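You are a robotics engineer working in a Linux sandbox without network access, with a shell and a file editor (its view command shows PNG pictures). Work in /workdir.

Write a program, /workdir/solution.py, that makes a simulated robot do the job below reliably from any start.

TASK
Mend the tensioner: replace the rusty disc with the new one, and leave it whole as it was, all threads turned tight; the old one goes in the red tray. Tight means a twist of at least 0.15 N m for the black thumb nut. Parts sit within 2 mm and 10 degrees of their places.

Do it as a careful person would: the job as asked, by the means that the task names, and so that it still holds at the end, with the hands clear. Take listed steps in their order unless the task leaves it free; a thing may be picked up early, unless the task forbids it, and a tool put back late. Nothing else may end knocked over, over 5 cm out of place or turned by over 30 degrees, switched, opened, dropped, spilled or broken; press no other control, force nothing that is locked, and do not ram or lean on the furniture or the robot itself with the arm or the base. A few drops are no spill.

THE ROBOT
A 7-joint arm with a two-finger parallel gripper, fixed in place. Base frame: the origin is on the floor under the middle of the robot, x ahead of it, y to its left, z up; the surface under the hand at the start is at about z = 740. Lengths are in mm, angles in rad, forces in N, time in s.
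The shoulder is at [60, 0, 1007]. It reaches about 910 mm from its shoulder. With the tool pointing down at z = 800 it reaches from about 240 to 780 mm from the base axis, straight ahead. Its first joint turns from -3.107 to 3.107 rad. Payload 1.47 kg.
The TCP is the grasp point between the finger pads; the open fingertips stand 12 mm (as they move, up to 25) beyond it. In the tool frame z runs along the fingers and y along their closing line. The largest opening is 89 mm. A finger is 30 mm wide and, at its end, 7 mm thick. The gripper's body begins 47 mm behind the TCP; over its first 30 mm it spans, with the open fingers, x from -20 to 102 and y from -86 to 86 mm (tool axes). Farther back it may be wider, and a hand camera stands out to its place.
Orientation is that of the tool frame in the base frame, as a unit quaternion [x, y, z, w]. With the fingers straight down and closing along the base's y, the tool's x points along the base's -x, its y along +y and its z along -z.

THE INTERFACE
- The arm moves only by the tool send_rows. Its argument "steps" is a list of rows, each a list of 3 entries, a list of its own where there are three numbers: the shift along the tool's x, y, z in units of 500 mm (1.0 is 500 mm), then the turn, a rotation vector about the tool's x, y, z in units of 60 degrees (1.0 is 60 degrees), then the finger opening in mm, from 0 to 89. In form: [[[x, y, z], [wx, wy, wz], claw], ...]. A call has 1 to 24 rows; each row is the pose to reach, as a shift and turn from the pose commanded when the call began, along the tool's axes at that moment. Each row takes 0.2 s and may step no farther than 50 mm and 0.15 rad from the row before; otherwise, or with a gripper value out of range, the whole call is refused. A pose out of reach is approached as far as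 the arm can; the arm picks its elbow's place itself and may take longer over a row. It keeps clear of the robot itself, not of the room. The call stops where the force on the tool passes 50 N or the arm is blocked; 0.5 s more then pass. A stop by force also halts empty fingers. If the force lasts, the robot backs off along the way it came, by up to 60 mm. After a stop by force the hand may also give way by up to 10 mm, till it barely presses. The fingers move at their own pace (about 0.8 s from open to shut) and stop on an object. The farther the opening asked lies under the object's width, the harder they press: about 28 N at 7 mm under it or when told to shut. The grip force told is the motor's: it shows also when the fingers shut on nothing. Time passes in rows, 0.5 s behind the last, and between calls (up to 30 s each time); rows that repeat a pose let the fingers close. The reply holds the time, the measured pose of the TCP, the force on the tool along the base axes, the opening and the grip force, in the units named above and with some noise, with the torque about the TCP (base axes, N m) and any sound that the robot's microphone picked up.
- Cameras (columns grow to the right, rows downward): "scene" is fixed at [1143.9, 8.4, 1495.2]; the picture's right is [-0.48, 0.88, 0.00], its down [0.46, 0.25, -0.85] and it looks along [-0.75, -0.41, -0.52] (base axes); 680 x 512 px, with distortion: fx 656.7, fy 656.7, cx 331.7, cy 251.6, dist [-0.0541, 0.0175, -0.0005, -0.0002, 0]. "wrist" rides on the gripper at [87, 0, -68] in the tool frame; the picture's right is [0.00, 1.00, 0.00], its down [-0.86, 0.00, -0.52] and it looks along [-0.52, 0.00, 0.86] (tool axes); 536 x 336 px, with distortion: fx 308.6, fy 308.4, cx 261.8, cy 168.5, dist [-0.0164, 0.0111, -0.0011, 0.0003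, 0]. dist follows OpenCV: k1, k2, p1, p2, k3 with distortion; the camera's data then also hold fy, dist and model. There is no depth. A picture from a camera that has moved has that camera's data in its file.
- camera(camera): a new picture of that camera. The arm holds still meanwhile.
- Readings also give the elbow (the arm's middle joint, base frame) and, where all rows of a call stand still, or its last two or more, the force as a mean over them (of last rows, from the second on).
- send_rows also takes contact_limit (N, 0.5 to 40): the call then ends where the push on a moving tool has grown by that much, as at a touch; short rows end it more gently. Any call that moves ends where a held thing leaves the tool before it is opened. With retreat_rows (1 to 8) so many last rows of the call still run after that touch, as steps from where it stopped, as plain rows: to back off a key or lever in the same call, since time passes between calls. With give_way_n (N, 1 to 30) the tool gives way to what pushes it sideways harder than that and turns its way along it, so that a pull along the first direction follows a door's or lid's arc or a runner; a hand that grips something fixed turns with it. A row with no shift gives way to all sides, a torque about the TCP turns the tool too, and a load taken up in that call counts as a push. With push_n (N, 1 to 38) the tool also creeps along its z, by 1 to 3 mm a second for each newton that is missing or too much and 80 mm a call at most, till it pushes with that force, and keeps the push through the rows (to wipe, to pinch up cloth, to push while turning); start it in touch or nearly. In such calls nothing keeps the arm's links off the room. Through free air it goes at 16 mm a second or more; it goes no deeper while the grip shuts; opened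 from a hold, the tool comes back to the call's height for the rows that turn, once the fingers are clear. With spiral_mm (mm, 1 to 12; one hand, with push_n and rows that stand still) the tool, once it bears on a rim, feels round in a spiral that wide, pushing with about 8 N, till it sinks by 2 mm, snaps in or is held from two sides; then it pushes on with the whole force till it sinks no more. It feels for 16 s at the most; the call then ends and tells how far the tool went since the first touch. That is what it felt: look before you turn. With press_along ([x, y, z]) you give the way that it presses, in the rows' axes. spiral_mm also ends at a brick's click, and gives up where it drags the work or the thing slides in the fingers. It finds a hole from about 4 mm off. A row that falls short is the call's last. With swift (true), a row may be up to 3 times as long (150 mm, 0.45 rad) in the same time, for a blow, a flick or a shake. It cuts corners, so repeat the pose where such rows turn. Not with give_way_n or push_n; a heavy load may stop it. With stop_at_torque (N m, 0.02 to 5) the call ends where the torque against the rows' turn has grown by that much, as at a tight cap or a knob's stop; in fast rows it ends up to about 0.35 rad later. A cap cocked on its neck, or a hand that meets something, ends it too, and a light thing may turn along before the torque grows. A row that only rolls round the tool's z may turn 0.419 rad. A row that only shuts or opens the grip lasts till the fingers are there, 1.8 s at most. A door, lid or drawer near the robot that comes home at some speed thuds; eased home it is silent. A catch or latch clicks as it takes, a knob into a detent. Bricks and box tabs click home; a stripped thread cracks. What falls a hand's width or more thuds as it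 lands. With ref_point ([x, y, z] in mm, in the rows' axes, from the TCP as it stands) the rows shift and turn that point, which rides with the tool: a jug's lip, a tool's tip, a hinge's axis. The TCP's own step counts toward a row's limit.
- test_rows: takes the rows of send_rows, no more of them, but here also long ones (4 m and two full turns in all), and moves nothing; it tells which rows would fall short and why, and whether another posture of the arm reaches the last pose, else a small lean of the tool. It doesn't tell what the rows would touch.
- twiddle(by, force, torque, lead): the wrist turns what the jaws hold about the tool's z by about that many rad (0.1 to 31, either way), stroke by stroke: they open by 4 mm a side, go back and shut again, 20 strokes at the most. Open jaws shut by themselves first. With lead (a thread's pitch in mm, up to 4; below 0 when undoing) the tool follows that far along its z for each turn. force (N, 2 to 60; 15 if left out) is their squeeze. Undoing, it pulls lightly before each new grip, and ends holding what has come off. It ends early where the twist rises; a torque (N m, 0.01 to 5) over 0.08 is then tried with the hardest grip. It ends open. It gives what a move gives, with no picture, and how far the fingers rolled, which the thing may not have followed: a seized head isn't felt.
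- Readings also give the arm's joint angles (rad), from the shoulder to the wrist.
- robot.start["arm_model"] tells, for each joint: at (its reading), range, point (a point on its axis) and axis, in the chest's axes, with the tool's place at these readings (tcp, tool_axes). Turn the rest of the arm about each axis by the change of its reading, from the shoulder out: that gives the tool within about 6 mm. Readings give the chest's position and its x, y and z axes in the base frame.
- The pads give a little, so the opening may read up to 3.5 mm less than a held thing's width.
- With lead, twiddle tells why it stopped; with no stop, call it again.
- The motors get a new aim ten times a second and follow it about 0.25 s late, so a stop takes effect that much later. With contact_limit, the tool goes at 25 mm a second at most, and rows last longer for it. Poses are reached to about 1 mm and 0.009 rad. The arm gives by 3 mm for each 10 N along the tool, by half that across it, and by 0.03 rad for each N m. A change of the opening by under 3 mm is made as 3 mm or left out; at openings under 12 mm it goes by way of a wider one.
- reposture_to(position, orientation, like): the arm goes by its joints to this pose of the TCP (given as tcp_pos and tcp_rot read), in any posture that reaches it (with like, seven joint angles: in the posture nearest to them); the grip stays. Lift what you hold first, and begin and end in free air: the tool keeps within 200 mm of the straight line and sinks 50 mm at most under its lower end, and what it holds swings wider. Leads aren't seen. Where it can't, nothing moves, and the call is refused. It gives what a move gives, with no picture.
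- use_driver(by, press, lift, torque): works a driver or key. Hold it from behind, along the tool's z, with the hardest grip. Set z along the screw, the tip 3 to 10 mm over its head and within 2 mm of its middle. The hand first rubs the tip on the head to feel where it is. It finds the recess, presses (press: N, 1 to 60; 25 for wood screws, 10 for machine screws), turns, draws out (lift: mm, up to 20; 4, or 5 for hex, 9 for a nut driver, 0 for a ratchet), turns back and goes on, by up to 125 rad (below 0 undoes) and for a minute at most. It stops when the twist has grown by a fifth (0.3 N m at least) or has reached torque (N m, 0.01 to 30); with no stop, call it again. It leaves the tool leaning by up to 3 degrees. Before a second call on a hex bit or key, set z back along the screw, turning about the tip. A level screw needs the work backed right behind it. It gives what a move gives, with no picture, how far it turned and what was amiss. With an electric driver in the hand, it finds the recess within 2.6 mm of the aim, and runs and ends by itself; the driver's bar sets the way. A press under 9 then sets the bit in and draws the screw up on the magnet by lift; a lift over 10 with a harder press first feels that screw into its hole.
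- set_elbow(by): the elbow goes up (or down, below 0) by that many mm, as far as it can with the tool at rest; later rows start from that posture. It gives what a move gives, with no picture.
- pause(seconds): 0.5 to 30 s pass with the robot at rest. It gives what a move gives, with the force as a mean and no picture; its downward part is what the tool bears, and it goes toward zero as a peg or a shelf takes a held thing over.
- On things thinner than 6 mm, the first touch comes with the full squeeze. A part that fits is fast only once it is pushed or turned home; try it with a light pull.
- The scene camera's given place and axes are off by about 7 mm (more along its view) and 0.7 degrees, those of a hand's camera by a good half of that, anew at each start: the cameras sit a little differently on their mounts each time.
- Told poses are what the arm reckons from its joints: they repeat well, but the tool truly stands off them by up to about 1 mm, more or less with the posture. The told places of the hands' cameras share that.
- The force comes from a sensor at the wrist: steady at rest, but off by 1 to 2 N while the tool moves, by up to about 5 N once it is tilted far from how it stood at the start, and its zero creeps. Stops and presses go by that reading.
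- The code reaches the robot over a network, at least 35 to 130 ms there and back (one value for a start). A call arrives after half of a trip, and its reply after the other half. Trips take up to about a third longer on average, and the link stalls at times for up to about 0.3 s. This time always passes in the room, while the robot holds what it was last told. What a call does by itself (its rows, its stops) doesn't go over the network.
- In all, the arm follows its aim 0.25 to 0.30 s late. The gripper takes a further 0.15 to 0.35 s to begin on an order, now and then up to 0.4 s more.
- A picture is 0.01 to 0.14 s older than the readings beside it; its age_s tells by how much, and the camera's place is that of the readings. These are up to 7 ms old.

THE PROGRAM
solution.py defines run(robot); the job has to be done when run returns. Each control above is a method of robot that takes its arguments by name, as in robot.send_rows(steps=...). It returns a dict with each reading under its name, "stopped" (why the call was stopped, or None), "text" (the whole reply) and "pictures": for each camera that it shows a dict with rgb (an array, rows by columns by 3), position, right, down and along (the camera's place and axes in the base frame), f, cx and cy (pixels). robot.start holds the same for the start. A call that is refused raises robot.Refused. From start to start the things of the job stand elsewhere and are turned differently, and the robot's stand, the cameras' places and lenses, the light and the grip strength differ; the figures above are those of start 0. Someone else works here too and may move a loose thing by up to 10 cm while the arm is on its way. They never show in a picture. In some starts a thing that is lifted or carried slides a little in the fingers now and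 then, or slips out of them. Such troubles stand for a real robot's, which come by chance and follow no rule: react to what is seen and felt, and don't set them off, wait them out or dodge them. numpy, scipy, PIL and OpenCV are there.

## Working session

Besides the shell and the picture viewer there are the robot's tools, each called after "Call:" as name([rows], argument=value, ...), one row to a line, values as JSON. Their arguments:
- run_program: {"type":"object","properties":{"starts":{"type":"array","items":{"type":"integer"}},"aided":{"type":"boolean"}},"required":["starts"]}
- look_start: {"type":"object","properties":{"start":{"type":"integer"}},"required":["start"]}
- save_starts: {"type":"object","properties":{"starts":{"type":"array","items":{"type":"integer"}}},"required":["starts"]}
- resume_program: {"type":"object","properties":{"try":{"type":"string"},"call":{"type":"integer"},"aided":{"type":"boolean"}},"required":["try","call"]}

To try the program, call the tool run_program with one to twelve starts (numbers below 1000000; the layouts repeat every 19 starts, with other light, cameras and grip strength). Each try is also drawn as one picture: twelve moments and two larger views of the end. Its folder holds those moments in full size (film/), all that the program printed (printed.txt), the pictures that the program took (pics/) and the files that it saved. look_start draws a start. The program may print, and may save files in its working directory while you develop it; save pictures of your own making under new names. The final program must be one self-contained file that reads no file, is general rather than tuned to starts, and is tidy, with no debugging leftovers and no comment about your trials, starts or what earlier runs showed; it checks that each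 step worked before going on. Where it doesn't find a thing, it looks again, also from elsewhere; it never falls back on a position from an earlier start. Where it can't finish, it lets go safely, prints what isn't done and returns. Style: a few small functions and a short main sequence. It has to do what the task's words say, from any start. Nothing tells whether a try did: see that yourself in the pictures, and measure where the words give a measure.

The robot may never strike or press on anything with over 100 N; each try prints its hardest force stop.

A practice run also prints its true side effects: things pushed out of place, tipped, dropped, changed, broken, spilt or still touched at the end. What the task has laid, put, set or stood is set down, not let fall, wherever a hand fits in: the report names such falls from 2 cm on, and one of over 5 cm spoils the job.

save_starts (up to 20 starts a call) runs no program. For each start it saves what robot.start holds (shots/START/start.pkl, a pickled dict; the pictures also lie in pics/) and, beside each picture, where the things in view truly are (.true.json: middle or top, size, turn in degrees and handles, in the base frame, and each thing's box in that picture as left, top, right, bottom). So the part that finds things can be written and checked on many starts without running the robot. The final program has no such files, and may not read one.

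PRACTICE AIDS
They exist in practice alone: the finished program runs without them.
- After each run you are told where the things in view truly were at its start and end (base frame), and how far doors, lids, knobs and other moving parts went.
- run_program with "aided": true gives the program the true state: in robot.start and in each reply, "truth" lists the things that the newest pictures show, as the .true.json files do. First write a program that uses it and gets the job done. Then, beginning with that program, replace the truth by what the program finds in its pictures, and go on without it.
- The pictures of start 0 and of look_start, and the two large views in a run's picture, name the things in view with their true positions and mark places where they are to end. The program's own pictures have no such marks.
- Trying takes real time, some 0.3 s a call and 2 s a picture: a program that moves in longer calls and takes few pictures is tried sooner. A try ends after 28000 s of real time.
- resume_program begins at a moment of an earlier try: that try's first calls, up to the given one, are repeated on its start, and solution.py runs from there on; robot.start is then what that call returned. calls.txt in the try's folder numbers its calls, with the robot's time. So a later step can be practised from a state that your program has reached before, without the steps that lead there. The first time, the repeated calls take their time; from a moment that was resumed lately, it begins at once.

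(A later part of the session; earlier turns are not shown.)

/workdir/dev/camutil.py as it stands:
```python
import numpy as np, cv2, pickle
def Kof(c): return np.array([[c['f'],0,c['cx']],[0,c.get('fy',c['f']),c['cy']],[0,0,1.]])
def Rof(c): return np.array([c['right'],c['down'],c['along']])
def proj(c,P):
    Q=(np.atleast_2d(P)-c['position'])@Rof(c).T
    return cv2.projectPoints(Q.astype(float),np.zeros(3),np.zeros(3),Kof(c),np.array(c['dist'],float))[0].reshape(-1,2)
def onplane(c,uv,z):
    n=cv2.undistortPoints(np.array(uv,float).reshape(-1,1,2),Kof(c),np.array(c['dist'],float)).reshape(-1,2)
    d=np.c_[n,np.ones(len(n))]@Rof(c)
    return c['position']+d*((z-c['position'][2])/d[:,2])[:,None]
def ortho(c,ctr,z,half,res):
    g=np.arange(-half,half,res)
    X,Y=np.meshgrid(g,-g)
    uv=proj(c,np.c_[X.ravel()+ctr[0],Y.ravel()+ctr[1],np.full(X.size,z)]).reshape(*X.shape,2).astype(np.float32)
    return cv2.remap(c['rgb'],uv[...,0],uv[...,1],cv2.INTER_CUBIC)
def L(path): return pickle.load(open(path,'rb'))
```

```bash
cd /workdir; sed -n 1,420p dev/main.py
```

```text
"""Mend the thread tensioner: take it apart, swap the rusty disc for the new one and build it up again.

Lengths are in mm and angles in rad. The place of a part is the middle of its underside.
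A rim is an arc round an upright axis: radius, height, first and last angle (degrees from the side that
faces the camera) and a number of samples, negative where there should be no edge.
A tint is log red/green, log blue/green and log brightness, each relative to the table.
"""
from functools import partial
from typing import NamedTuple

import cv2
import numpy as np
from scipy.optimize import least_squares
from scipy.spatial.transform import Rotation


class Part(NamedTuple):
    name: str
    width: float
    height: float
    seat: float  # height of its place on the stud over the table
    grip: float  # height of the fingertips over that place when it is taken off
    tint: tuple
    rims: tuple


DOME = ((14, 1, 0, 345, 28), (4.1, 4, 0, 330, 12))
NUT = Part('thumb nut', 26, 14, 96, 2, (-.05, .01, -.6),
           ((13, 14, 90, 270, 20), (13, 2, -70, 70, 14), (4.1, 14, 0, 330, 10)))
SPRING = Part('cone spring', 19, 16, 74, 1.5, (-.04, .01, -.4),
              ((9.3, .3, -90, 90, 16), (7, 14.2, 90, 270, 16), (7.5, 7, -80, 80, 10),
               (11.5, -.7, -90, 90, -16), (9, 15.2, 90, 270, -16)))
WASHER = Part('brass washer', 22, 8, 66, 1.5, (.15, -.65, .1),
              ((11, 8, 0, 345, 24), (11, .5, -70, 70, 10), (4.1, 8, 0, 330, 10)))
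UPPER = Part('upper disc', 28, 4, 62, .7, (-.12, .08, -.75),
             ((13.8, 3.5, 0, 345, 28), (7.5, 3, -80, 80, 6), (3, 2, 0, 330, 10)))
RUSTY = Part('rusty disc', 28, 4, 58, -3, (.38, -.42, -.55), DOME)
NEW = Part('new disc', 28, 4, 58, -3, (-.01, .04, .3), DOME)
STACK = (NUT, SPRING, WASHER, UPPER)

STUD_TOP, NUT_TOP = 102, 104
FLANGE = ((15.9, 32.4, -100, 100, 30),)
NUT_FACE = ((13, NUT_TOP, 90, 270, 24), (4.1, NUT_TOP, 0, 330, 12), (2.1, STUD_TOP, 0, 315, 8))
GREY, GREEN, RED, WOOD = (0, 0, -.1), (-.19, -.06, -.35), (.7, -.03, -.6), (.14, -.2, 0)
SUPPORTS = ((GREY, 0), (RED, 4), (WOOD, 8), (WOOD, 18), (GREEN, 30))  # table, tray, board, peg, block

UP = np.array([0., 0., 1.])
SHOULDER = np.array([60., 0., 1007.])
FINGERTIPS = np.array([0., 0., 24.5])
TABLE_Z = 740.
CLEAR, HIGH = 125, 200  # heights of the fingertips over the table for travelling and for looking round
ROLL = 2.3  # the wrist works between -ROLL and ROLL; at either end the camera is on the robot's side
PITCH = 1.
TIGHT = .21  # N m: the twist asked for, with a margin


class Unfinished(Exception):
    """A step could not be done."""


class Missed(Exception):
    """A part is not where it was meant to be and has to be fetched again."""


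# Geometry

def level(angle):
    return np.stack([np.cos(angle), np.sin(angle), 0 * angle], -1)


def square(half, step):
    ticks = np.arange(-half, half + step / 2, step)
    return np.stack(np.meshgrid(ticks, ticks, [0.]), -1)[:, :, 0]


def circle(radius, count):
    return radius * level(np.arange(count) * 2 * np.pi / count)


def at_height(point, z):
    return np.array([point[0], point[1], z])


def apart(a, b):
    return np.linalg.norm((a - b)[..., :2], axis=-1)


def bearing(point):
    return np.arctan2(point[1], point[0] - SHOULDER[0])


def tool_axes(point, roll, lean):
    """The tool pointing down over a point; at roll 0 its camera is outward and a lean points it outward."""
    return Rotation.from_euler('ZY', [bearing(point) + np.pi - roll, np.pi + lean]).as_matrix()


def reach(z, lean=0.):
    """How far out from the shoulder the fingertips get at this height."""
    wrist_up = z - SHOULDER[2] + 271 * np.cos(lean) - 76 * np.sin(lean)
    return np.sqrt(622 ** 2 - wrist_up ** 2) + 76 * np.cos(lean) + 271 * np.sin(lean)


def within_reach(point, lean=0.):
    return point - max(0, apart(point, SHOULDER) - reach(point[2], lean)) * level(bearing(point))


# Seeing

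class View:
    """A picture with the pose of its camera."""

    def __init__(self, picture, mount=np.zeros(6)):
        self.picture = picture
        tone = cv2.GaussianBlur(np.log(picture['rgb'].astype(np.float32) + 12), (0, 0), .7)
        self.slopes = [cv2.Sobel(tone, -1, dx, 1 - dx, scale=1 / 8) for dx in (1, 0)]
        tint = cv2.GaussianBlur(tone, (0, 0), .8) @ np.float32([[1, 0, 0], [-1, -1, 1], [0, 1, 0]])
        self.tint = tint - np.median(tint, (0, 1))
        self.remount(mount)

    def remount(self, mount):
        """Correct the told camera pose by a shift and a turn in the camera's own axes."""
        axes = np.array([self.picture[key] for key in ('right', 'down', 'along')])
        self.origin = self.picture['position'] + mount[:3] @ axes
        self.axes = Rotation.from_rotvec(mount[3:6]).as_matrix() @ axes
        return self

    def pixels(self, points):
        lens = self.picture
        k1, k2, p1, p2, k3 = lens['dist']
        seen = (points - self.origin) @ self.axes.T
        x, y = (np.clip(seen[..., k] / np.maximum(seen[..., 2], 1), -1.3, 1.3) for k in (0, 1))
        r = x * x + y * y
        swell = 1 + r * (k1 + r * (k2 + r * k3)) + 2 * p1 * y + 2 * p2 * x
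        return np.stack([lens['cx'] + lens['f'] * (x * swell + p2 * r),
                         lens['cy'] + lens['fy'] * (y * swell + p1 * r)], -1)

    def behind(self, point, z):
        """The point at height z on the same line of sight."""
        return self.origin + (point - self.origin) * (z - self.origin[2]) / (point[2] - self.origin[2])

    def read(self, image, points, outside=0.):
        """The image's values at a two-dimensional array of points."""
        return cv2.remap(image, self.pixels(points).astype(np.float32), None, cv2.INTER_LINEAR,
                         borderValue=(outside,) * 4)

    def tints(self, points):
        return self.read(self.tint, points, outside=3.)

    def roughness(self, points):
        return np.linalg.norm([self.read(slope, points, outside=.1) for slope in self.slopes], axis=(0, -1))

    def match(self, places, rims):
        """How well the picture's edges follow the rims, for each of the places."""
        radius, height, angle, sign = np.array([(r, h, a, np.sign(n)) for r, h, first, last, n in rims
                                                for a in np.radians(np.linspace(first, last, abs(n)))]).T
        to_camera = self.origin - places
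        angle = angle + np.arctan2(to_camera[:, 1], to_camera[:, 0])[:, None]
        points = places[:, None] + radius[:, None] * level(angle) + height[:, None] * UP
        run = self.pixels(points + .1 * level(angle + np.pi / 2)) - self.pixels(points)
        run /= np.linalg.norm(run, axis=-1, keepdims=True) + 1e-9
        du, dv = (self.read(slope, points) for slope in self.slopes)
        across = np.linalg.norm(du * run[..., 1:] - dv * run[..., :1], axis=-1)
        along = np.linalg.norm(du * run[..., :1] + dv * run[..., 1:], axis=-1)
        return np.log1p(np.maximum(across - along, 0) / .05) @ sign / np.sum(sign > 0)

    def fit(self, place, rims, span):
        """The best place for the rims within span of a guess, and how well they match there."""
        for half, step in ((span, .6), (.6, .2), (.2, .1)):
            places = place + square(half, step).reshape(-1, 3)
            scores = self.match(places, rims)
            place = places[scores.argmax()]
        return place, scores.max()


def unlike(tints, tint):
    """Distance between tints; up to 1 they count as the same."""
    slack = .06 + .25 * np.hypot(*tint[:2])
    return np.linalg.norm((tints - tint) / [slack, slack, .8], axis=-1)


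def face_unlike(view, part, places):
    """How far the tint differs from the part's where its face would be, for a grid of places."""
    face = circle(.34 * part.width, 12) + min(part.height, 9) * UP
    return unlike(np.median([view.tints(places + point) for point in face], 0), part.tint)


def is_table(view, points):
    tints = view.tints(points)
    return (unlike(tints, GREY) < 1) & (tints[..., 2] < .4) & (view.roughness(points) < .07)


def find_box(view, tint, size, z):
    """The middle of a box of this tint and outline that stands on the table, or None."""
    grid = at_height(SHOULDER, z) + square(900, 3)
    mask = np.uint8(unlike(view.tints(grid), tint) < 1)
    mask = cv2.morphologyEx(mask, cv2.MORPH_OPEN, np.ones((3, 3)))
    best, least = None, .6
    for outline in cv2.findContours(mask, cv2.RETR_EXTERNAL, cv2.CHAIN_APPROX_SIMPLE)[0]:
        middle, sides, _ = cv2.minAreaRect(outline)
        place = grid[0, 0] + 3 * np.array([*middle, 0])
        misfit = np.abs(np.log(3 * (np.sort(sides) + 1) / size)).max()
        misfit += max(0, .6 - is_table(view, place + circle(size[1], 40)[None]).mean())
        if misfit < least:
            best, least = place, misfit
    return best


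def find_block(view, table_z):
    return find_box(view, GREEN, (85, 105), table_z + 24)


def find_tray(view, table_z):
    return find_box(view, RED, (103, 133), table_z + 15)


def find_stud(view, guess):
    """The foot of the stud's axis on the table, near a guess or wherever the block now is, or None."""
    place, score = view.fit(guess, FLANGE, 4)
    if score < 1.75 and (block := find_block(view, guess[2])) is not None:
        place, score = view.fit(at_height(block, guess[2]), FLANGE, 9)
    return place if score >= 1.75 else None


def judge(view, part, guess, table_z):
    """Fit a part to the support whose tint lies round the guess; gives its place and a score."""
    middle = guess + part.height / 2 * UP
    around = middle + circle(part.width / 2 + 10, 32)[None]
    tint = np.median(view.tints(around)[0], 0)
    support = min((support for support, _ in SUPPORTS), key=lambda support: unlike(tint, support))
    fits = [view.fit(view.behind(middle, table_z + height + part.height / 2) - part.height / 2 * UP, part.rims, 2.4)
            for other, height in SUPPORTS if other == support]
    place, score = max(fits, key=lambda fit: fit[1])
    doubts = (face_unlike(view, part, place[None, None]).item() - .8, unlike(tint, support) - .8,
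              3 * (tint[2] - .35), 10 * (np.median(view.roughness(around)) - .04))
    return place, score - np.maximum(doubts, 0).sum()


def find_part(view, part, guess, span, table_z, others):
    """The place of a loose part within span of a guess and not in line with other things, or None."""
    grid = guess + square(span, np.clip(span / 40, .8, 1.8))
    possible = face_unlike(view, part, grid) < 1.3
    for other in others:
        possible &= apart(grid, view.behind(other, guess[2])) > 20
    places, found = grid[possible], []
    if len(places):
        scores = np.concatenate([view.match(some, part.rims) for some in np.array_split(places, 20) if len(some)])
        while len(found) < 8 and scores.max() > .4:
            best = places[scores.argmax()]
            found.append(judge(view, part, best, table_z))
            scores[apart(places, best) < 12] = 0
    place, score = max(found, key=lambda fit: fit[1], default=(None, 0))
    return place if score > (.6 if part is SPRING else 1.) else None


def calibrate(views, mount, stud, span):
    """Fit the camera's mounting error and the stud's axis to views of the whole tensioner."""
    marks = []
    for view in views:
        top, _ = view.remount(mount).fit(stud, NUT_FACE, span)
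        foot, _ = view.fit(top, FLANGE, 5)
        marks += [(view, height, view.pixels(place + height * UP)) for place, height in ((top, NUT_TOP), (foot, 32))]
    spread = np.array([3.5, 3.5, 3.5, .006, .006, .006, 1, 1])

    def errors(x):
        axis = stud + [*x[6:], 0]
        misses = [view.remount(x * spread).pixels(axis + height * UP) - pixel for view, height, pixel in marks]
        return np.concatenate([2 * np.ravel(misses), x[:6]])

    result = least_squares(errors, np.r_[mount, 0, 0] / spread, loss='soft_l1')
    if np.median(np.abs(result.fun)) > 2:
        raise Unfinished('the pictures of the tensioner do not agree')
    return (result.x * spread)[:6], stud + [*result.x[6:], 0]


def parking_spots(views, stud):
    """Places on the bare table for the parts, close to the block and on the robot's side of it."""
    grid = stud + square(300, 3)
    bare = np.any([is_table(view, grid) for view in views], 0)
    room = 3 * cv2.distanceTransform(np.uint8(bare), cv2.DIST_L2, 5)
    out = apart(grid, SHOULDER)
    cost = np.maximum(apart(grid, stud), 130) + .6 * out - 1.5 * np.minimum(room, 75)
    cost[(room < 42) | (apart(grid, stud) < 115) | (out < 320) | (out > reach(stud[2] + CLEAR))] = np.inf
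    spots = []
    while np.isfinite(cost.min()) and len(spots) < 8:
        spots.append(grid.reshape(-1, 3)[cost.argmin()])
        cost[apart(grid, spots[-1]) < 62] = np.inf
    return spots


def clear_rolls(view, part, place, stud, lean):
    """Rolls of the wrist for gripping a loose part, first those with most room for the fingers and the hand."""
    across, along = np.meshgrid(np.linspace(-19, 19, 13), part.width / 2 + np.linspace(5, 22, 7))
    fingers = np.concatenate([np.stack([across, side * along, 0 * along], -1) for side in (1, -1)])
    support = np.median(view.tints(place + circle(part.width / 2 + 12, 32)[None])[0], 0)

    def cost(roll):
        axes = tool_axes(place, roll, 0)
        points = place + fingers @ axes.T
        in_view = apart(points, view.behind(place + part.height * UP, place[2])) > part.width / 2 + 3
        taken = (unlike(view.tints(points), support) > 1) | (view.roughness(points) > .1)
        x, y, _ = (stud - place) @ axes
        over_stud = -55 < x < 135 and abs(y) < 115 and place[2] < stud[2] + 40
        return 20 * np.mean(taken & in_view) + 10 * over_stud + .1 * abs(roll + ROLL) + .3 * np.cos(roll)

    return sorted((0, -.4, .4) if lean else np.linspace(-ROLL, ROLL, 17), key=cost)


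# Moving

class Arm:
    """Moves a working point: the middle between the fingertips, or the place of the part that they hold."""

    def __init__(self, robot):
        self.robot, self.reading = robot, robot.start
        self.offset, self.load, self.opening, self.lean = FINGERTIPS, None, 89., 0.
        self.adopt_measured_pose()

    @property
    def point(self):
        return self.tcp + self.axes @ self.offset

    def measured(self):
        return np.array(self.reading['tcp_pos']), Rotation.from_quat(self.reading['tcp_rot']).as_matrix()

    def adopt_measured_pose(self):
        self.tcp, self.axes = self.measured()
        closing = np.arctan2(-self.axes[0, 1], self.axes[1, 1])
        self.roll = (bearing(self.point) - closing) % (2 * np.pi) - np.pi

    def stand(self, point):
        """Take up the working posture."""
        axes = tool_axes(point, -ROLL, 0)
        tcp = point - axes @ self.offset
        self.reading = self.robot.reposture_to(position=list(tcp), like=[bearing(point), 0, 0, 1.9, 0, 1.25, -ROLL],
                                               orientation=list(Rotation.from_matrix(axes).as_quat()))
        self.tcp, self.axes, self.roll = tcp, axes, -ROLL

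    def rest(self):
        self.reading = self.robot.pause(seconds=.5)
        self.check_load()

    def hold(self, part, place):
        tcp, axes = self.measured()
        self.load, self.offset = part, (place - tcp) @ axes

    def grips(self, part):
        return abs(self.reading['gripper_width'] - part.width) < 2

    def check_load(self):
        if self.load and not self.grips(self.load):
            raise Missed

    def shut(self, part):
        self.move(opening=part.width - 11)
        return self.grips(part)

    def release(self, part):
        self.load, self.offset = None, FINGERTIPS
        self.move(opening=part.width + 11)

    def move(self, point=None, roll=None, lean=None, opening=None, step=45., **limit):
        """Go straight to a pose; what is left out stays as it is. False if the limit stopped it short."""
        start = np.r_[self.point, self.roll, self.lean]
        goal = np.r_[self.point if point is None else point, self.roll if roll is None else roll,
                     self.lean if lean is None else lean]
        self.opening = self.opening if opening is None else opening
        way = goal - start
        turn = abs(way[3]) + abs(way[4]) + abs(bearing(goal) - bearing(start))
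        only_rolls = np.allclose([*way[:2], *self.offset[:2], *self.axes[:2, 2], goal[4]], 0)
        count = int(np.ceil(max(np.linalg.norm(way[:3]) / step, turn / (.4 if only_rolls else .13), 1)))
        poses = np.linspace(start, goal, count + 1)[1:]
        return all(self.follow(poses[first:first + 23], limit) for first in range(0, count, 23))

    def follow(self, poses, limit):
        rows = []
        for pose in poses:
            axes = tool_axes(pose, *pose[3:])
            tcp = pose[:3] - axes @ self.offset
            turn = Rotation.from_matrix(self.axes.T @ axes).as_rotvec()
            turn[2] += 2 * np.pi * np.round((pose[3] - self.roll - turn[2]) / (2 * np.pi))
            rows.append([list((tcp - self.tcp) @ self.axes / 500), list(turn / (np.pi / 3)), self.opening])
        self.reading = self.robot.send_rows(steps=rows, **limit)
        stopped = self.reading['stopped'] or ''
        self.tcp, self.axes, self.roll, self.lean = tcp, axes, pose[3], pose[4]
        if "row's line" in stopped:
            self.tcp = at_height(tcp, self.reading['tcp_pos'][2])
        astray = np.linalg.norm(self.tcp - self.reading['tcp_pos']) > 8
        if astray or stopped and "row's line" not in stopped:
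            self.adopt_measured_pose()
        self.check_load()
        if (astray or stopped) and not (stopped and limit):
            raise Unfinished('the arm did not get where it was sent')
        return not stopped

    def feel(self, z, force, step=2.):
        """Go straight up or down to a height. False if a force stopped it short."""
        return self.move(at_height(self.point, z), step=step, contact_limit=force)


# The job

class Job:
    def __init__(self, robot):
        self.robot, self.arm = robot, Arm(robot)
        self.mount = np.zeros(6)
        self.stud = self.tray = at_height(self.arm.point, TABLE_Z)  # the stud's axis at the table's height
        self.fitted = {RUSTY, *STACK}
        self.places, self.spots = {}, []

    @property
    def table_z(self):
        return self.stud[2]

    def look(self):
        self.arm.rest()
        return View(self.robot.camera(camera='wrist')['pictures']['wrist'], self.mount)

    def rise(self):
        if self.arm.point[2] < self.table_z + CLEAR - 3:
            self.arm.move(at_height(self.arm.point, self.table_z + CLEAR), step=15)
```

```bash
cd /workdir; sed -n 420,1000p dev/main.py
```

```text
            self.arm.move(at_height(self.arm.point, self.table_z + CLEAR), step=15)

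    def travel(self, over, height=CLEAR, roll=-ROLL, lean=0., opening=None):
        """Go over a place, as far as the arm reaches, keeping above the stud."""
        arm = self.arm
        self.rise()
        if abs(roll - arm.roll) > 1.3:
            if arm.lean:
                arm.move(within_reach(arm.point), lean=0.)
            arm.move(roll=roll)
        arm.move(within_reach(at_height(over, self.table_z + height), lean), roll, lean, opening,
                 step=25 if arm.load else 45)

    def search(self, name, find, near):
        """Look from over a place, then all round from higher up, until find(view) gives a place."""
        opening = None if self.arm.load else 89
        lookouts = [(over, HIGH, roll) for over in (near, self.stud, *self.spots[:1])
                    for roll in np.linspace(-ROLL, ROLL, 4)]
        for lookout in [(near, CLEAR + 25, -ROLL), *lookouts]:
            self.travel(*lookout, opening=opening)
            view = self.look()
            if (place := find(view)) is not None:
                return place, view
        raise Unfinished(f'the {name} was not found')

    def find(self, view, part, guess, span):
        others = [self.stud + height * UP for height in range(30, STUD_TOP, 12)]
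        others += [place + other.height / 2 * UP for other, place in self.places.items() if other is not part]
        return find_part(view, part, guess, span, self.table_z, others)

    def find_tensioner(self):
        guess = find_block(View(self.robot.start['pictures']['scene']), self.table_z)
        for angle in (bearing(self.arm.point if guess is None else guess), 0, .9, 1.7, -.9, -1.7):
            self.arm.stand(at_height(SHOULDER + 400 * level(angle), self.table_z + 275))
            view = self.look()
            if (block := find_block(view, self.table_z)) is not None:
                self.stud = at_height(block, self.table_z)
                return view
        raise Unfinished('the tensioner was not found')

    def touch_nut(self):
        """The height of the nut's top, by touch."""
        self.travel(self.stud, roll=self.arm.roll, opening=16)
        self.arm.move(self.stud + (NUT_TOP + 12) * UP)
        if self.arm.feel(self.table_z + NUT_TOP - 12, 3, step=1.3):
            raise Unfinished('the thumb nut was not felt where it was seen')
        z = self.arm.point[2] - .9
        self.arm.move(self.arm.point + 6 * UP)
        return z

    def survey(self):
        """Measure the stud, the table's height and the camera's mount; find the tray, the new disc and room."""
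        first = self.find_tensioner()
        self.travel(self.stud, HIGH)
        block, _ = self.search('block', lambda view: find_block(view, self.table_z), self.stud)
        self.stud, views = at_height(block, self.table_z), []
        for height, rolls, span in ((HIGH - 20, (-ROLL, 0, ROLL), 20), (CLEAR, (ROLL, 0, -ROLL), 6)):
            for roll in rolls:
                self.travel(self.stud, height, roll)
                views.append(self.look())
            self.mount, self.stud = calibrate(views, self.mount, self.stud, span)
        self.stud = at_height(self.stud, self.touch_nut() - NUT_TOP)
        self.mount, self.stud = calibrate([*views, self.look()], self.mount, self.stud, 4)
        views = [view.remount(self.mount) for view in (first, *views)]
        self.spots = parking_spots(views, self.stud)
        if len(self.spots) < len(STACK):
            raise Unfinished('there is no room on the table for the parts')
        self.tray = self.sighted('red tray', lambda view: find_tray(view, self.table_z), views)
        self.places[NEW] = self.sighted(NEW.name, lambda view: self.find(view, NEW, self.stud + 18 * UP, 290), views)

    def sighted(self, name, find, views):
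        seen = (place for place in map(find, views) if place is not None)
        place = next(seen, None)
        return self.search(name, find, self.stud)[0] if place is None else place

    def go_over_stud(self, roll=-ROLL, lean=0., opening=None):
        """Come to stand over the stud, wherever the block now is; gives the view from there."""
        for _ in range(4):
            self.travel(self.stud, CLEAR, roll, lean, opening)
            view = self.look()
            stud = find_stud(view, self.stud)
            if stud is None:
                stud, _ = self.search('stud', lambda view: find_stud(view, self.stud), self.stud)
            steady, self.stud = apart(stud, self.stud) < 2, stud
            if steady:
                return view
        raise Unfinished('the block does not stay in its place')

    def regrip_nut(self, height, roll):
        self.arm.release(NUT)
        self.arm.move(self.stud + (height + NUT.grip) * UP, step=15)
        self.arm.move(roll=roll)
        if not self.arm.shut(NUT):
            raise Unfinished('the thumb nut is not between the fingers')

    def unscrew_nut(self):
        """Turn the nut stroke by stroke until a light pull takes it off."""
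        arm, height, lead = self.arm, NUT_TOP - NUT.height, PITCH * ROLL / np.pi
        self.go_over_stud(ROLL, opening=NUT.width + 11)
        for _ in range(16):
            self.regrip_nut(height, ROLL)
            arm.move(arm.point + lead * UP, -ROLL)
            height += lead
            if height > NUT.seat - 1 and arm.feel(arm.point[2] + 9, 4, step=1):
                arm.hold(NUT, self.stud + (height + 9) * UP)
                self.fitted.remove(NUT)
                return
            height = min(height, NUT.seat + 1)
        raise Unfinished('the thumb nut does not come off')

    def take_off(self, part):
        """Grip the top part of the stack and draw it off the stud."""
        arm = self.arm
        self.go_over_stud(opening=part.width + 11)
        place = self.stud + part.seat * UP
        arm.move(place + 20 * UP, step=15)
        arm.feel(place[2] + part.grip, 3)
        self.fitted.discard(part)
        self.grip(part, place)

    def pick_up(self, part, attempt):
        """Find a loose part and grip it."""
        arm, near = self.arm, self.places[part]
        place, view = self.search(part.name, lambda view: self.find(view, part, at_height(arm.point, near[2]), 260), near)
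        self.places[part] = place
        lean = next((lean for lean in np.arange(0, .5, .02)
                     if apart(place, SHOULDER) < reach(self.table_z + CLEAR, lean)), None)
        if lean is None:
            raise Unfinished(f'the {part.name} is out of reach')
        rolls = clear_rolls(view, part, place, self.stud, lean)
        self.travel(place, CLEAR, rolls[attempt // 2 % len(rolls)], lean, part.width + 11)
        arm.move(place + 45 * UP, step=25)
        place = self.find(self.look(), part, place, 25)
        if place is None:
            raise Missed
        self.places[part] = place
        arm.move(place + 40 * UP)
        arm.feel(place[2] + 6, 3, step=4) and arm.feel(place[2] - 3, 3, step=1.5)
        if arm.point[2] > place[2] + 2.5 + 15 * lean:
            raise Missed
        arm.move(arm.point + .7 * UP)
        self.grip(part, place)

    def grip(self, part, place):
        if not self.arm.shut(part):
            raise Missed
        self.arm.hold(part, place)
        if not self.arm.feel(max(place[2] + 12, min(self.table_z + STUD_TOP + 4, place[2] + 50)), 12, step=4):
            raise Missed

    def see_load(self, view):
        """Measure how the held part sits between the fingers."""
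        arm, part = self.arm, self.arm.load
        tcp, axes = arm.measured()
        sideways = np.cross(axes[:, 1], UP)
        places = tcp + axes @ arm.offset + np.arange(-12, 12, .3)[:, None] * sideways
        place, score = view.fit(places[view.match(places, part.rims).argmax()], part.rims, 1.2)
        if score > .8:
            arm.hold(part, place)

    def is_fitted(self, part):
        view = self.go_over_stud(opening=part.width + 11)
        place, score = view.fit(self.stud + part.seat * UP, part.rims, 1.2)
        return score > .9 and face_unlike(view, part, place[None, None]).item() < 1

    def bring(self, part, put):
        """Fetch a part from wherever it is and put it; start over when it gets away."""
        for attempt in range(8):
            try:
                if part in self.fitted:
                    self.take_off(part)
                elif not self.arm.load:
                    self.pick_up(part, attempt)
                return put(part)
            except Missed:
                self.recover(part)
        raise Unfinished(f'the {part.name} keeps getting away')

    def recover(self, part):
        """Open the hand and work out where to look for the part."""
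        last = at_height(self.arm.point, self.table_z)
        if self.arm.load or part not in self.places:
            self.places[part] = last
        self.arm.release(part)
        self.rise()
        if apart(last, self.stud) < 30 and self.is_fitted(part):
            self.fitted.add(part)
            del self.places[part]

    def set_down(self, part, place):
        """Lower the held part on to a place and let go. False if something is in the way."""
        arm = self.arm
        self.travel(place)
        arm.move(place + 24 * UP, step=25)
        arm.feel(place[2] + 8, 3, step=4) and arm.feel(place[2] - 8, 3)
        if arm.point[2] > place[2] + max(0, -part.grip) + 5:
            return False
        self.places[part] = at_height(arm.point, place[2])
        arm.release(part)
        self.rise()
        return True

    def park(self, part):
        for spot in self.spots:
            free = all(apart(spot, place) > 50 for other, place in self.places.items() if other is not part)
            if free and self.set_down(part, spot):
                return
        raise Unfinished(f'there is no room to put the {part.name} down')

    def discard(self, part):
        """Lay the part in the tray and see that it lies there."""
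        for _ in range(3):
            self.tray, _ = self.search('red tray', lambda view: find_tray(view, self.table_z), self.tray)
            if self.set_down(part, at_height(self.tray, self.table_z + 4)):
                break
        else:
            raise Unfinished('the red tray is not free')
        place = self.find(self.look(), part, self.places[part], 25)
        if place is None or abs(place[2] - self.table_z - 4) > 1:
            raise Missed

    def slide_on(self, part, shift):
        """Lower the held part over the stud, with a twist where it catches. True once it is down."""
        arm, seat = self.arm, self.table_z + part.seat
        arm.move(self.stud + shift + (STUD_TOP + 3) * UP, step=15)
        for twist in (.8, -.8, 0):
            arm.feel(seat - 4, 5)
            if arm.point[2] < seat + (STUD_TOP - part.seat) / 4:
                return part is not NUT or self.start_thread()
            arm.move(arm.point - 1.5 * UP, arm.roll + twist)
        return False

    def start_thread(self):
        """Turn the held nut on under a light push; True if it then withstands a light pull."""
        self.arm.move(self.arm.point - 1.5 * UP, ROLL - 1)
        return not self.arm.feel(self.arm.point[2] + 7, 5, step=1)

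    def put_on(self, part):
        arm = self.arm
        roll = -.4 if arm.lean else -ROLL
        for shift in [np.zeros(3), np.zeros(3), *circle(1.8, 5), *circle(3.6, 9)]:
            self.see_load(self.go_over_stud(roll, arm.lean))
            if self.slide_on(part, shift):
                break
        else:
            raise Unfinished(f'the {part.name} does not go on the stud')
        arm.release(part)
        if part is not NUT and not self.is_fitted(part):
            raise Missed
        self.fitted.add(part)
        del self.places[part]

    def twist(self):
        """The twist that the hand puts on the nut, as a mean of some readings."""
        return np.mean([self.robot.pause(seconds=.5)['ft_torque'][2] for _ in range(3)])

    def tighten_nut(self):
        """Run the nut down until it bears, then turn it on in small steps until it is tight."""
        arm, height, lead = self.arm, NUT.seat - .5, PITCH * ROLL / np.pi
        for _ in range(18):
            self.regrip_nut(height, -ROLL)
            height = max(height - lead, NUT_TOP - NUT.height)
            if arm.move(self.stud + (height + NUT.grip) * UP, ROLL, stop_at_torque=.1):
                continue
            self.regrip_nut(height, -1.5)
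            while arm.roll < .5:
                arm.move(roll=arm.roll + .12)
                if arm.reading['ft_torque'][2] > TIGHT and self.twist() > TIGHT - .02:
                    return arm.release(NUT)
        raise Unfinished('the thumb nut does not get tight')

    def check_height(self):
        if abs(self.touch_nut() - self.table_z - NUT_TOP) > 1.7:
            raise Unfinished('the tensioner does not stand as high as it did')

    def withdraw(self):
        """Put down what is still held and take the hand clear."""
        try:
            if self.arm.load:
                self.park(self.arm.load)
        except (Missed, Unfinished):
            self.arm.release(self.arm.load)
        self.arm.move(opening=max(self.arm.opening, 40))
        if self.spots:
            self.travel(self.spots[0], HIGH)


def run(robot):
    job = Job(robot)
    steps = [('survey the table', job.survey), ('unscrew the thumb nut', job.unscrew_nut)]
    steps += [(f'take off the {part.name}', partial(job.bring, part, job.park)) for part in STACK]
    steps += [('lay the rusty disc in the tray', partial(job.bring, RUSTY, job.discard))]
    steps += [(f'put on the {part.name}', partial(job.bring, part, job.put_on)) for part in (NEW, *STACK[::-1])]
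    steps += [('tighten the thumb nut', job.tighten_nut), ('check the height of the stack', job.check_height)]
    try:
        while steps:
            steps[0][1]()
            steps.pop(0)
    except (Unfinished, robot.Refused) as reason:
        print(f'Stopped: {reason}. Not done: {", ".join(name for name, _ in steps)}.')
    job.withdraw()
```

```bash
cd /workdir; cat dev/ev.py; cat dev/mont.py; ls runs/009_start0; cat solution.py | head -60
```

```text
import sys,os,glob,pickle,json; sys.path.insert(0,'/workdir/dev')
from main import *
from mont import mont,lab
np.set_printoptions(precision=2,suppress=True,linewidth=200)
def L(path): return pickle.load(open(path,'rb'))
STARTS=(0,1,2,3,6,7,8,9,10,11,16,17)
cal=L('/workdir/dev/cal009.pkl')
def tr(r, name): return [t for t in r['truth'] if t['name'].startswith(name) and 'centre' in t]
def kind(t):
    n=t['name']
    return NUT if n.startswith('black') else SPRING if n.startswith('cone') else WASHER if n.startswith('brass') else RUSTY if n.startswith('rusty') else (UPPER if t['tilt']>90 else NEW) if n=='disc' else None
def pics(starts=STARTS):
    for s in starts:
        for f in sorted(glob.glob(f'/workdir/runs/009_start{s}/v*.pkl')):
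            r=L(f)
            if 'wrist' in r['pictures']: yield s,os.path.basename(f)[:-4],View(r['pictures']['wrist'],cal[s][:6]),r
def parts(r):
    for t in r['truth']:
        k=kind(t) if 'centre' in t else None
        if k:
            c=np.array(t['centre'],float); c[2]-=k.height/2
            R=Rotation.from_quat(r['last']['tcp_rot']).as_matrix()
            yield k,('hand' if c[2]>845 else 'stud' if c[2]>790 else 'rest'),c,R.T@(c-r['last']['tcp_pos']),R
def rep(k,x):
    x=np.array(x); print(k,len(x),'mean',x.mean(0),'sd',x.std(0),'min',x.min(0),'max',x.max(0))
import sys, numpy as np, cv2
sys.path.insert(0,'/workdir/dev')
from camutil import *
def mont(imgs, cols, out, scale=1):
    h=max(i.shape[0] for i in imgs); w=max(i.shape[1] for i in imgs)
    rows=(len(imgs)+cols-1)//cols
    M=np.zeros((rows*h,cols*w,3),np.uint8)
    for k,i in enumerate(imgs):
        if i.ndim==2: i=np.dstack([i]*3)
        M[k//cols*h:k//cols*h+i.shape[0],k%cols*w:k%cols*w+i.shape[1]]=i
    if scale!=1: M=cv2.resize(M,None,fx=scale,fy=scale,interpolation=cv2.INTER_CUBIC if scale>1 else cv2.INTER_AREA)
    cv2.imwrite(out,M[...,::-1])
def lab(i,t):
    i=np.ascontiguousarray(i.copy()); cv2.putText(i,t,(4,14),0,.45,(255,255,0),1); return i
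if __name__=='__main__':
    ims=[]
    for p in sys.argv[3:]:
        r=L(p); c=list(r['pictures'].values())[-1]; ims.append(lab(c['rgb'],p.replace('runs/','')))
    mont(ims,int(sys.argv[2]),sys.argv[1])
calls.txt
film
film.png
log.txt
pics
printed.txt
solution.py
v01_survey.pkl
v02_cal.pkl
v03_cal.pkl
v04_cal.pkl
v05_atnut.pkl
v06_lift.pkl
v07_overpark.pkl
v08_down.pkl
v09_stud.pkl
v10_lift.pkl
v11_overpark.pkl
v12_down.pkl
v13_stud.pkl
v14_lift.pkl
v15_overpark.pkl
v16_down.pkl
v17_stud.pkl
v18_lift.pkl
v19_overpark.pkl
v20_down.pkl
v21_stud.pkl
v22_lift.pkl
v23_tray.pkl
v24_tray2.pkl
v25_newfar.pkl
v26_newnear.pkl
v27_lift.pkl
v28_overstud.pkl
v29_seated.pkl
v30_repick.pkl
v31_lift.pkl
v32_overstud.pkl
v33_seated.pkl
v34_repick.pkl
v35_lift.pkl
v36_overstud.pkl
v37_seated.pkl
v38_repick.pkl
v39_lift.pkl
v40_overstud.pkl
v41_seated.pkl
v42_repick.pkl
v43_lift.pkl
v44_overstud.pkl
v45_seated.pkl
v46_tight.pkl
v47_tight.pkl
v48_tight.pkl
v49_tight.pkl
v50_end.pkl
import numpy as np, cv2, pickle
from scipy.spatial.transform import Rotation as Rot
LOG = open('log.txt', 'w')
def log(*a): print(*a, file=LOG, flush=True)
TIP = 24.5
SHOULDER = np.array([60., 0., 1007.])
class Trouble(Exception): pass

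def tool_axes(yaw, lean=0.0):
    return (Rot.from_euler('z', yaw) * Rot.from_euler('y', np.pi - lean)).as_matrix()
def bearing(p): return np.arctan2(p[1], p[0] - SHOULDER[0])
def reach(p): return np.hypot(p[0] - SHOULDER[0], p[1])
def yaw_for(p, roll): return bearing(p) + np.pi - roll
def lean_for(p):
    for lean in np.arange(0, .6, .02):
        out = reach(p) - 76 * np.cos(lean) - 247 * np.sin(lean)
        up = p[2] - SHOULDER[2] - 76 * np.sin(lean) + 247 * np.cos(lean)
        if np.hypot(out, up) < 625: break
    return lean

class Hand:
    def __init__(s, robot):
        s.robot = robot; s.n = 0; s.truth = {}
        s.note(robot.start); s.claw = 89.; s.learn(robot.start)
    def learn(s, r):
        for t in r['truth']:
            if 'centre' not in t and t['name'] != 'red tray': continue
            n = t['name']
            if n == 'disc':
                c = np.array(t['centre'])
                n = 'upper' if t['tilt'] > 90 else 'new'
            s.truth[n] = t
    def at(s, n): t = s.truth[n]; return np.array(t.get('centre', t.get('top')), float)
    def note(s, r):
        s.r = r; s.pos = np.array(r['tcp_pos']); s.R = Rot.from_quat(r['tcp_rot']).as_matrix(); s.w = r['gripper_width']
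        s.f = np.array(r.get('mean force', r['ft_force']))
        for l in r['text'].split('\n'):
            if any(k in l for k in ('sound', 'heard', 'out of reach', 'left')): log('   !!', l[:200])
        return r
    def log(s, tag):
        r = s.r
        log(tag, 't', r['time_s'], 'p', s.pos, 'e', np.round(s.pos - s.p, 1), 'F', np.round(s.f, 1), 'Tz', r['ft_torque'][2], 'w', s.w, 'ff', r['finger_force'], 'j', np.round(r['joint angles'], 1)[[0, 1, 2, 6]], (r['stopped'] or '')[:90])
    def posture(s, p, roll):
        s.p, s.yaw, s.lean = np.array(p, float), yaw_for(p, roll), 0.
        s.note(s.robot.reposture_to(position=list(s.p), orientation=list(Rot.from_matrix(tool_axes(s.yaw)).as_quat()), like=[bearing(p), 0., 0., 1.9, 0., 1.25, roll]))
    def axes(s): return tool_axes(s.yaw, s.lean)
    def move(s, p=None, yaw=None, lean=None, claw=None, step=45., hold=0, **kw):
        goal = np.r_[s.p if p is None else p, s.yaw if yaw is None else yaw, s.lean if lean is None else lean]
        if claw is not None: s.claw = claw
        while True:
            now = np.r_[s.p, s.yaw, s.lean]; d = goal - now; R = s.axes()
            n = int(max(1, np.ceil(np.linalg.norm(d[:3]) / step), np.ceil(np.hypot(d[3], d[4]) / .145)))
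            way = [now + d * k / n for k in range(1, min(n, 20) + 1)]
            rows = [[list(R.T @ (q[:3] - s.p) / 500), list(Rot.from_matrix(R.T @ tool_axes(*q[3:])).as_rotvec() / (np.pi / 3)), s.claw] for q in way]
            r = s.note(s.robot.send_rows(steps=rows + rows[-1:] * hold, **kw))
            if r['stopped']:
                if "row's line" in r['stopped']:
                    u = d[:3] / np.linalg.norm(d[:3]); s.p = s.p + u * (u @ (s.pos - s.p))
                else: s.sync()
                s.log('   stop'); return False
```

```bash
cd /workdir; cat dev/a1.py | head -330
```

```text
import numpy as np, cv2, pickle
from scipy.spatial.transform import Rotation as Rot
LOG = open('log.txt', 'w')
def log(*a): print(*a, file=LOG, flush=True)
TIP = 24.5
SHOULDER = np.array([60., 0., 1007.])
class Trouble(Exception): pass

def tool_axes(yaw, lean=0.0):
    return (Rot.from_euler('z', yaw) * Rot.from_euler('y', np.pi - lean)).as_matrix()
def bearing(p): return np.arctan2(p[1], p[0] - SHOULDER[0])
def reach(p): return np.hypot(p[0] - SHOULDER[0], p[1])
def yaw_for(p, roll): return bearing(p) + np.pi - roll
def lean_for(p):
    for lean in np.arange(0, .6, .02):
        out = reach(p) - 76 * np.cos(lean) - 247 * np.sin(lean)
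        up = p[2] - SHOULDER[2] - 76 * np.sin(lean) + 247 * np.cos(lean)
        if np.hypot(out, up) < 625: break
    return lean

class Hand:
    def __init__(s, robot):
        s.robot = robot; s.n = 0; s.truth = {}
        s.note(robot.start); s.claw = 89.; s.learn(robot.start)
    def learn(s, r):
        for t in r['truth']:
            if 'centre' not in t and t['name'] != 'red tray': continue
            n = t['name']
            if n == 'disc':
                c = np.array(t['centre'])
                n = 'upper' if t['tilt'] > 90 else 'new'
            s.truth[n] = t
    def at(s, n): t = s.truth[n]; return np.array(t.get('centre', t.get('top')), float)
    def note(s, r):
        s.r = r; s.pos = np.array(r['tcp_pos']); s.R = Rot.from_quat(r['tcp_rot']).as_matrix(); s.w = r['gripper_width']
        s.f = np.array(r.get('mean force', r['ft_force']))
        for l in r['text'].split('\n'):
            if any(k in l for k in ('sound', 'heard', 'out of reach', 'left')): log('   !!', l[:200])
        return r
    def log(s, tag):
        r = s.r
        log(tag, 't', r['time_s'], 'p', s.pos, 'e', np.round(s.pos - s.p, 1), 'F', np.round(s.f, 1), 'Tz', r['ft_torque'][2], 'w', s.w, 'ff', r['finger_force'], 'j', np.round(r['joint angles'], 1)[[0, 1, 2, 6]], (r['stopped'] or '')[:90])
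    def posture(s, p, roll):
        s.p, s.yaw, s.lean = np.array(p, float), yaw_for(p, roll), 0.
        s.note(s.robot.reposture_to(position=list(s.p), orientation=list(Rot.from_matrix(tool_axes(s.yaw)).as_quat()), like=[bearing(p), 0., 0., 1.9, 0., 1.25, roll]))
    def axes(s): return tool_axes(s.yaw, s.lean)
    def move(s, p=None, yaw=None, lean=None, claw=None, step=45., hold=0, **kw):
        goal = np.r_[s.p if p is None else p, s.yaw if yaw is None else yaw, s.lean if lean is None else lean]
        if claw is not None: s.claw = claw
        while True:
            now = np.r_[s.p, s.yaw, s.lean]; d = goal - now; R = s.axes()
            n = int(max(1, np.ceil(np.linalg.norm(d[:3]) / step), np.ceil(np.hypot(d[3], d[4]) / .145)))
            way = [now + d * k / n for k in range(1, min(n, 20) + 1)]
            rows = [[list(R.T @ (q[:3] - s.p) / 500), list(Rot.from_matrix(R.T @ tool_axes(*q[3:])).as_rotvec() / (np.pi / 3)), s.claw] for q in way]
            r = s.note(s.robot.send_rows(steps=rows + rows[-1:] * hold, **kw))
            if r['stopped']:
                if "row's line" in r['stopped']:
                    u = d[:3] / np.linalg.norm(d[:3]); s.p = s.p + u * (u @ (s.pos - s.p))
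                else: s.sync()
                s.log('   stop'); return False
            s.p, (s.yaw, s.lean) = way[-1][:3], way[-1][3:]
            if np.linalg.norm(s.pos - s.p) > 8: s.log('SHORT'); s.sync(); raise Trouble('short')
            if n <= 20: return True
    def sync(s):
        s.p = s.pos.copy()
        y = s.R[:, 1]; s.yaw += (np.arctan2(-y[0], y[1]) - s.yaw + np.pi) % (2 * np.pi) - np.pi
    def roll(s, by, sink=0., step=.41, **kw):
        n = int(np.ceil(abs(by) / step)); j = s.r['joint angles'][6]
        rows = [[[0, 0, sink * k / n / 500], [0, 0, by * k / n / (np.pi / 3)], s.claw] for k in range(1, n + 1)]
        r = s.note(s.robot.send_rows(steps=rows, **kw))
        if r['stopped']:
            s.yaw -= r['joint angles'][6] - j; s.sync(); return False
        s.yaw -= by; s.p = s.p - [0, 0, sink]
        return True
    def look(s, tag, cam='wrist', show=()):
        r = s.robot.camera(camera=cam); s.learn(r); s.n += 1
        r['last'] = {k: v for k, v in s.r.items() if k != 'pictures'}
        pickle.dump(r, open('v%02d_%s.pkl' % (s.n, tag), 'wb'))
        if show: log('   truth', tag, [(t['name'][:7], t['centre'], t['yaw'], t['tilt']) for t in r['truth'] if t['name'] in show and 'centre' in t], 'tcp', s.pos)

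PARTS = [('black thumb nut', 26, 830, 14, 1.5), ('cone spring', 19, 814, 16, 1.5), ('brass pressure washer', 22, 806, 8, 1.5), ('upper', 28, 802, 4, .7)]
def tn(n): return 'disc' if n in ('upper', 'new') else n
def held(h, name, dia):
    if abs(h.w - dia) > 3:
        h.log('LOST ' + name); h.look('lost', show=[tn(name)]); h.note(h.robot.pause(seconds=2)); h.look('lost', show=[tn(name)]); h.look('lostscene', 'scene', show=[tn(name)])
        raise Trouble('lost')
def run(robot):
    h = Hand(robot)
    try: job(h)
    except Trouble as e:
        print(e); h.move([*h.p[:2], 930]); h.look('end')
def job(h):
    b = h.at('rusty disc'); ROLL = -2.3
    u = np.array([np.cos(bearing(b)), np.sin(bearing(b))])
    h.posture([*(SHOULDER[:2] + u * 400), 1020], ROLL); h.log('posture')
    h.move([*(b[:2] - 50 * u), 960], claw=36); h.look('survey')
    b = h.at('rusty disc')[:2]
    h.move([*b, 890], yaw_for(b, ROLL)); h.look('cal'); h.roll(2.3); h.look('cal'); h.roll(2.3); h.look('cal'); h.log('cal')
    h.move([*b, 873], claw=16); h.move([*b, 863], step=1.5, contact_limit=3); dz = h.pos[2] - 24.7 - 844; log('dz', dz)
    h.move([*b, 874], claw=16); h.move(claw=36); h.move([*b, 831.5 + TIP + dz]); h.look('atnut')
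    for k in range(11):
        h.move(claw=15); h.roll(-4.6, -4.6 / 2 / np.pi); h.log('turn')
        if k >= 7:
            z = h.p.copy(); h.move(z + [0, 0, 3], step=1.5, hold=2); h.log(' pull')
            if h.pos[2] > z[2] + 1.8 and h.f[2] > -1.5: break
            h.move(z)
        h.move(claw=36); h.roll(4.6)
    front = np.array([0., 1.]) if b[1] < -300 else np.array([-1., 0.])
    side = np.array([-front[1], front[0]])
    spots = [b + front * 108 + side * k for k in (-84, -28, 28, 84)]
    zs = {}
    for (name, dia, z0, ht, up), q in zip(PARTS, spots):
        if name != 'black thumb nut':
            h.move([*b, 890], yaw_for(b, ROLL), claw=dia + 10); h.look('stud', show=['green service block'])
            h.move([*b, z0 + up + TIP + dz], step=20); h.log('at ' + name); h.move(claw=dia - 11); h.log('grip')
        h.move([*b, 885], step=12); h.log('lift'); held(h, name, dia); h.look('lift', show=[tn(name), 'rusty disc'])
        h.move([*q, 885], yaw_for(q, ROLL)); held(h, name, dia); h.look('overpark', show=[tn(name)])
        h.move([*q, 740 + up + TIP + dz + 7], step=35); held(h, name, dia)
        h.move([*q, 740 + up + TIP + dz - 4], step=2, contact_limit=3); h.log('down'); zs[name] = h.pos[2]
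        h.look('down', show=[tn(name)])
        h.move(claw=dia + 10); h.move([*q, 890]); 
    h.move([*b, 890], yaw_for(b, ROLL), claw=38); h.look('stud', show=['green service block'])
    h.move([*b, 795 + TIP + dz], step=20); h.move(claw=17); h.log('grip rusty'); h.move([*b, 885], step=12); held(h, 'rusty disc', 28); h.look('lift', show=['rusty disc'])
    t = h.at('red tray')[:2]; h.move([*t, 885], yaw_for(t, ROLL)); held(h, 'rusty disc', 28); h.look('tray', show=['rusty disc', 'red tray'])
    t = h.at('red tray')[:2]; h.move([*t, 885]); h.move([*t, 776], step=35); h.move([*t, 760], step=2, contact_limit=3); h.log('tray')
    h.move(claw=38); h.move([*t, 890]); h.look('tray2', show=['rusty disc'])
    d = h.at('new'); h.move([*b, 890], yaw_for(b, ROLL)); h.roll(-ROLL)
    lean = -lean_for([*d[:2], 885]); log('lean', lean)
    h.move([*d[:2], 885], yaw_for(d, 0), lean); h.look('newfar'); d = h.at('new')
    off = h.axes() @ [0, 0, TIP - 5.5]
    h.move(d + [0, 0, 60] - off); h.look('newnear')
    h.move(d + [0, 0, dz] - off, step=20); h.log('at new'); h.move(claw=17); h.log('grip new')
    h.move(h.p + [0, 0, 14], step=7); h.move([*h.p[:2], 885]); held(h, 'new', 28); h.look('lift', show=['disc'])
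    def insert(name, dia, z0, bottom):
        off = h.axes() @ bottom if len(bottom) == 3 else None
        top = np.array([*b, 842 + dz]) - off
        h.move(top + [0, 0, 25]); held(h, name, dia); h.look('overstud', show=[tn(name), 'green service block'])
        h.move(top + [0, 0, 3], step=20); h.log('above')
        goal = np.array([*b, z0 + dz - 2]) - off
        for i in range(4):
            h.move(goal, step=4, contact_limit=6, hold=1); h.log('down')
            if h.pos[2] < goal[2] + 3.5: break
        h.look('seated', show=[tn(name)])
    insert('new', 28, 798, np.array([0, 0, TIP - 5.5]) + h.axes().T @ [0, 0, -2])
    h.move(claw=38); h.move([*h.p[:2], 890], step=25); h.move(lean=0.); h.roll(ROLL)
    for (name, dia, z0, ht, up), q in list(zip(PARTS, spots))[::-1]:
        h.move([*q, 890], yaw_for(q, ROLL), claw=dia + 10); h.move([*q, 820]); h.look('repick', show=[tn(name)])
        h.move([*q, zs[name]], step=20); h.log('at ' + name); h.move(claw=dia - 11); h.log('grip')
        h.move([*q, 892], step=35); held(h, name, dia); h.look('lift', show=[tn(name)])
        h.move([*b, 892], yaw_for(b, ROLL))
        insert(name, dia, z0 if z0 < 830 else 836.5, np.array([0, 0, zs[name] - 740 - dz]))
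        if z0 < 830: h.move(claw=dia + 10); h.move([*b, 890], step=25)
    for k in range(12):
        ok = h.roll(4.6, 4.6 / 2 / np.pi if k else 0, step=.41 if k < 7 else .2, stop_at_torque=.12); h.log('screw')
        if not ok: break
        h.move(claw=36)
        if k == 0: h.move(h.pos * [0, 0, 1] + [*b, 0])
        h.roll(-4.6); h.move(claw=15)
    h.look('tight', show=['black thumb nut', 'green service block'])
    for k in range(3):
        h.move(claw=36); h.roll(-1.); h.move(claw=15); h.log('regrip')
        ok = h.roll(.9, step=.06, stop_at_torque=[.17, .22, .27][k]); h.log('tighten %s' % ok); h.look('tight', show=['black thumb nut', 'green service block'])
    h.move(claw=40); h.move([*b, 900]); h.look('end')
```

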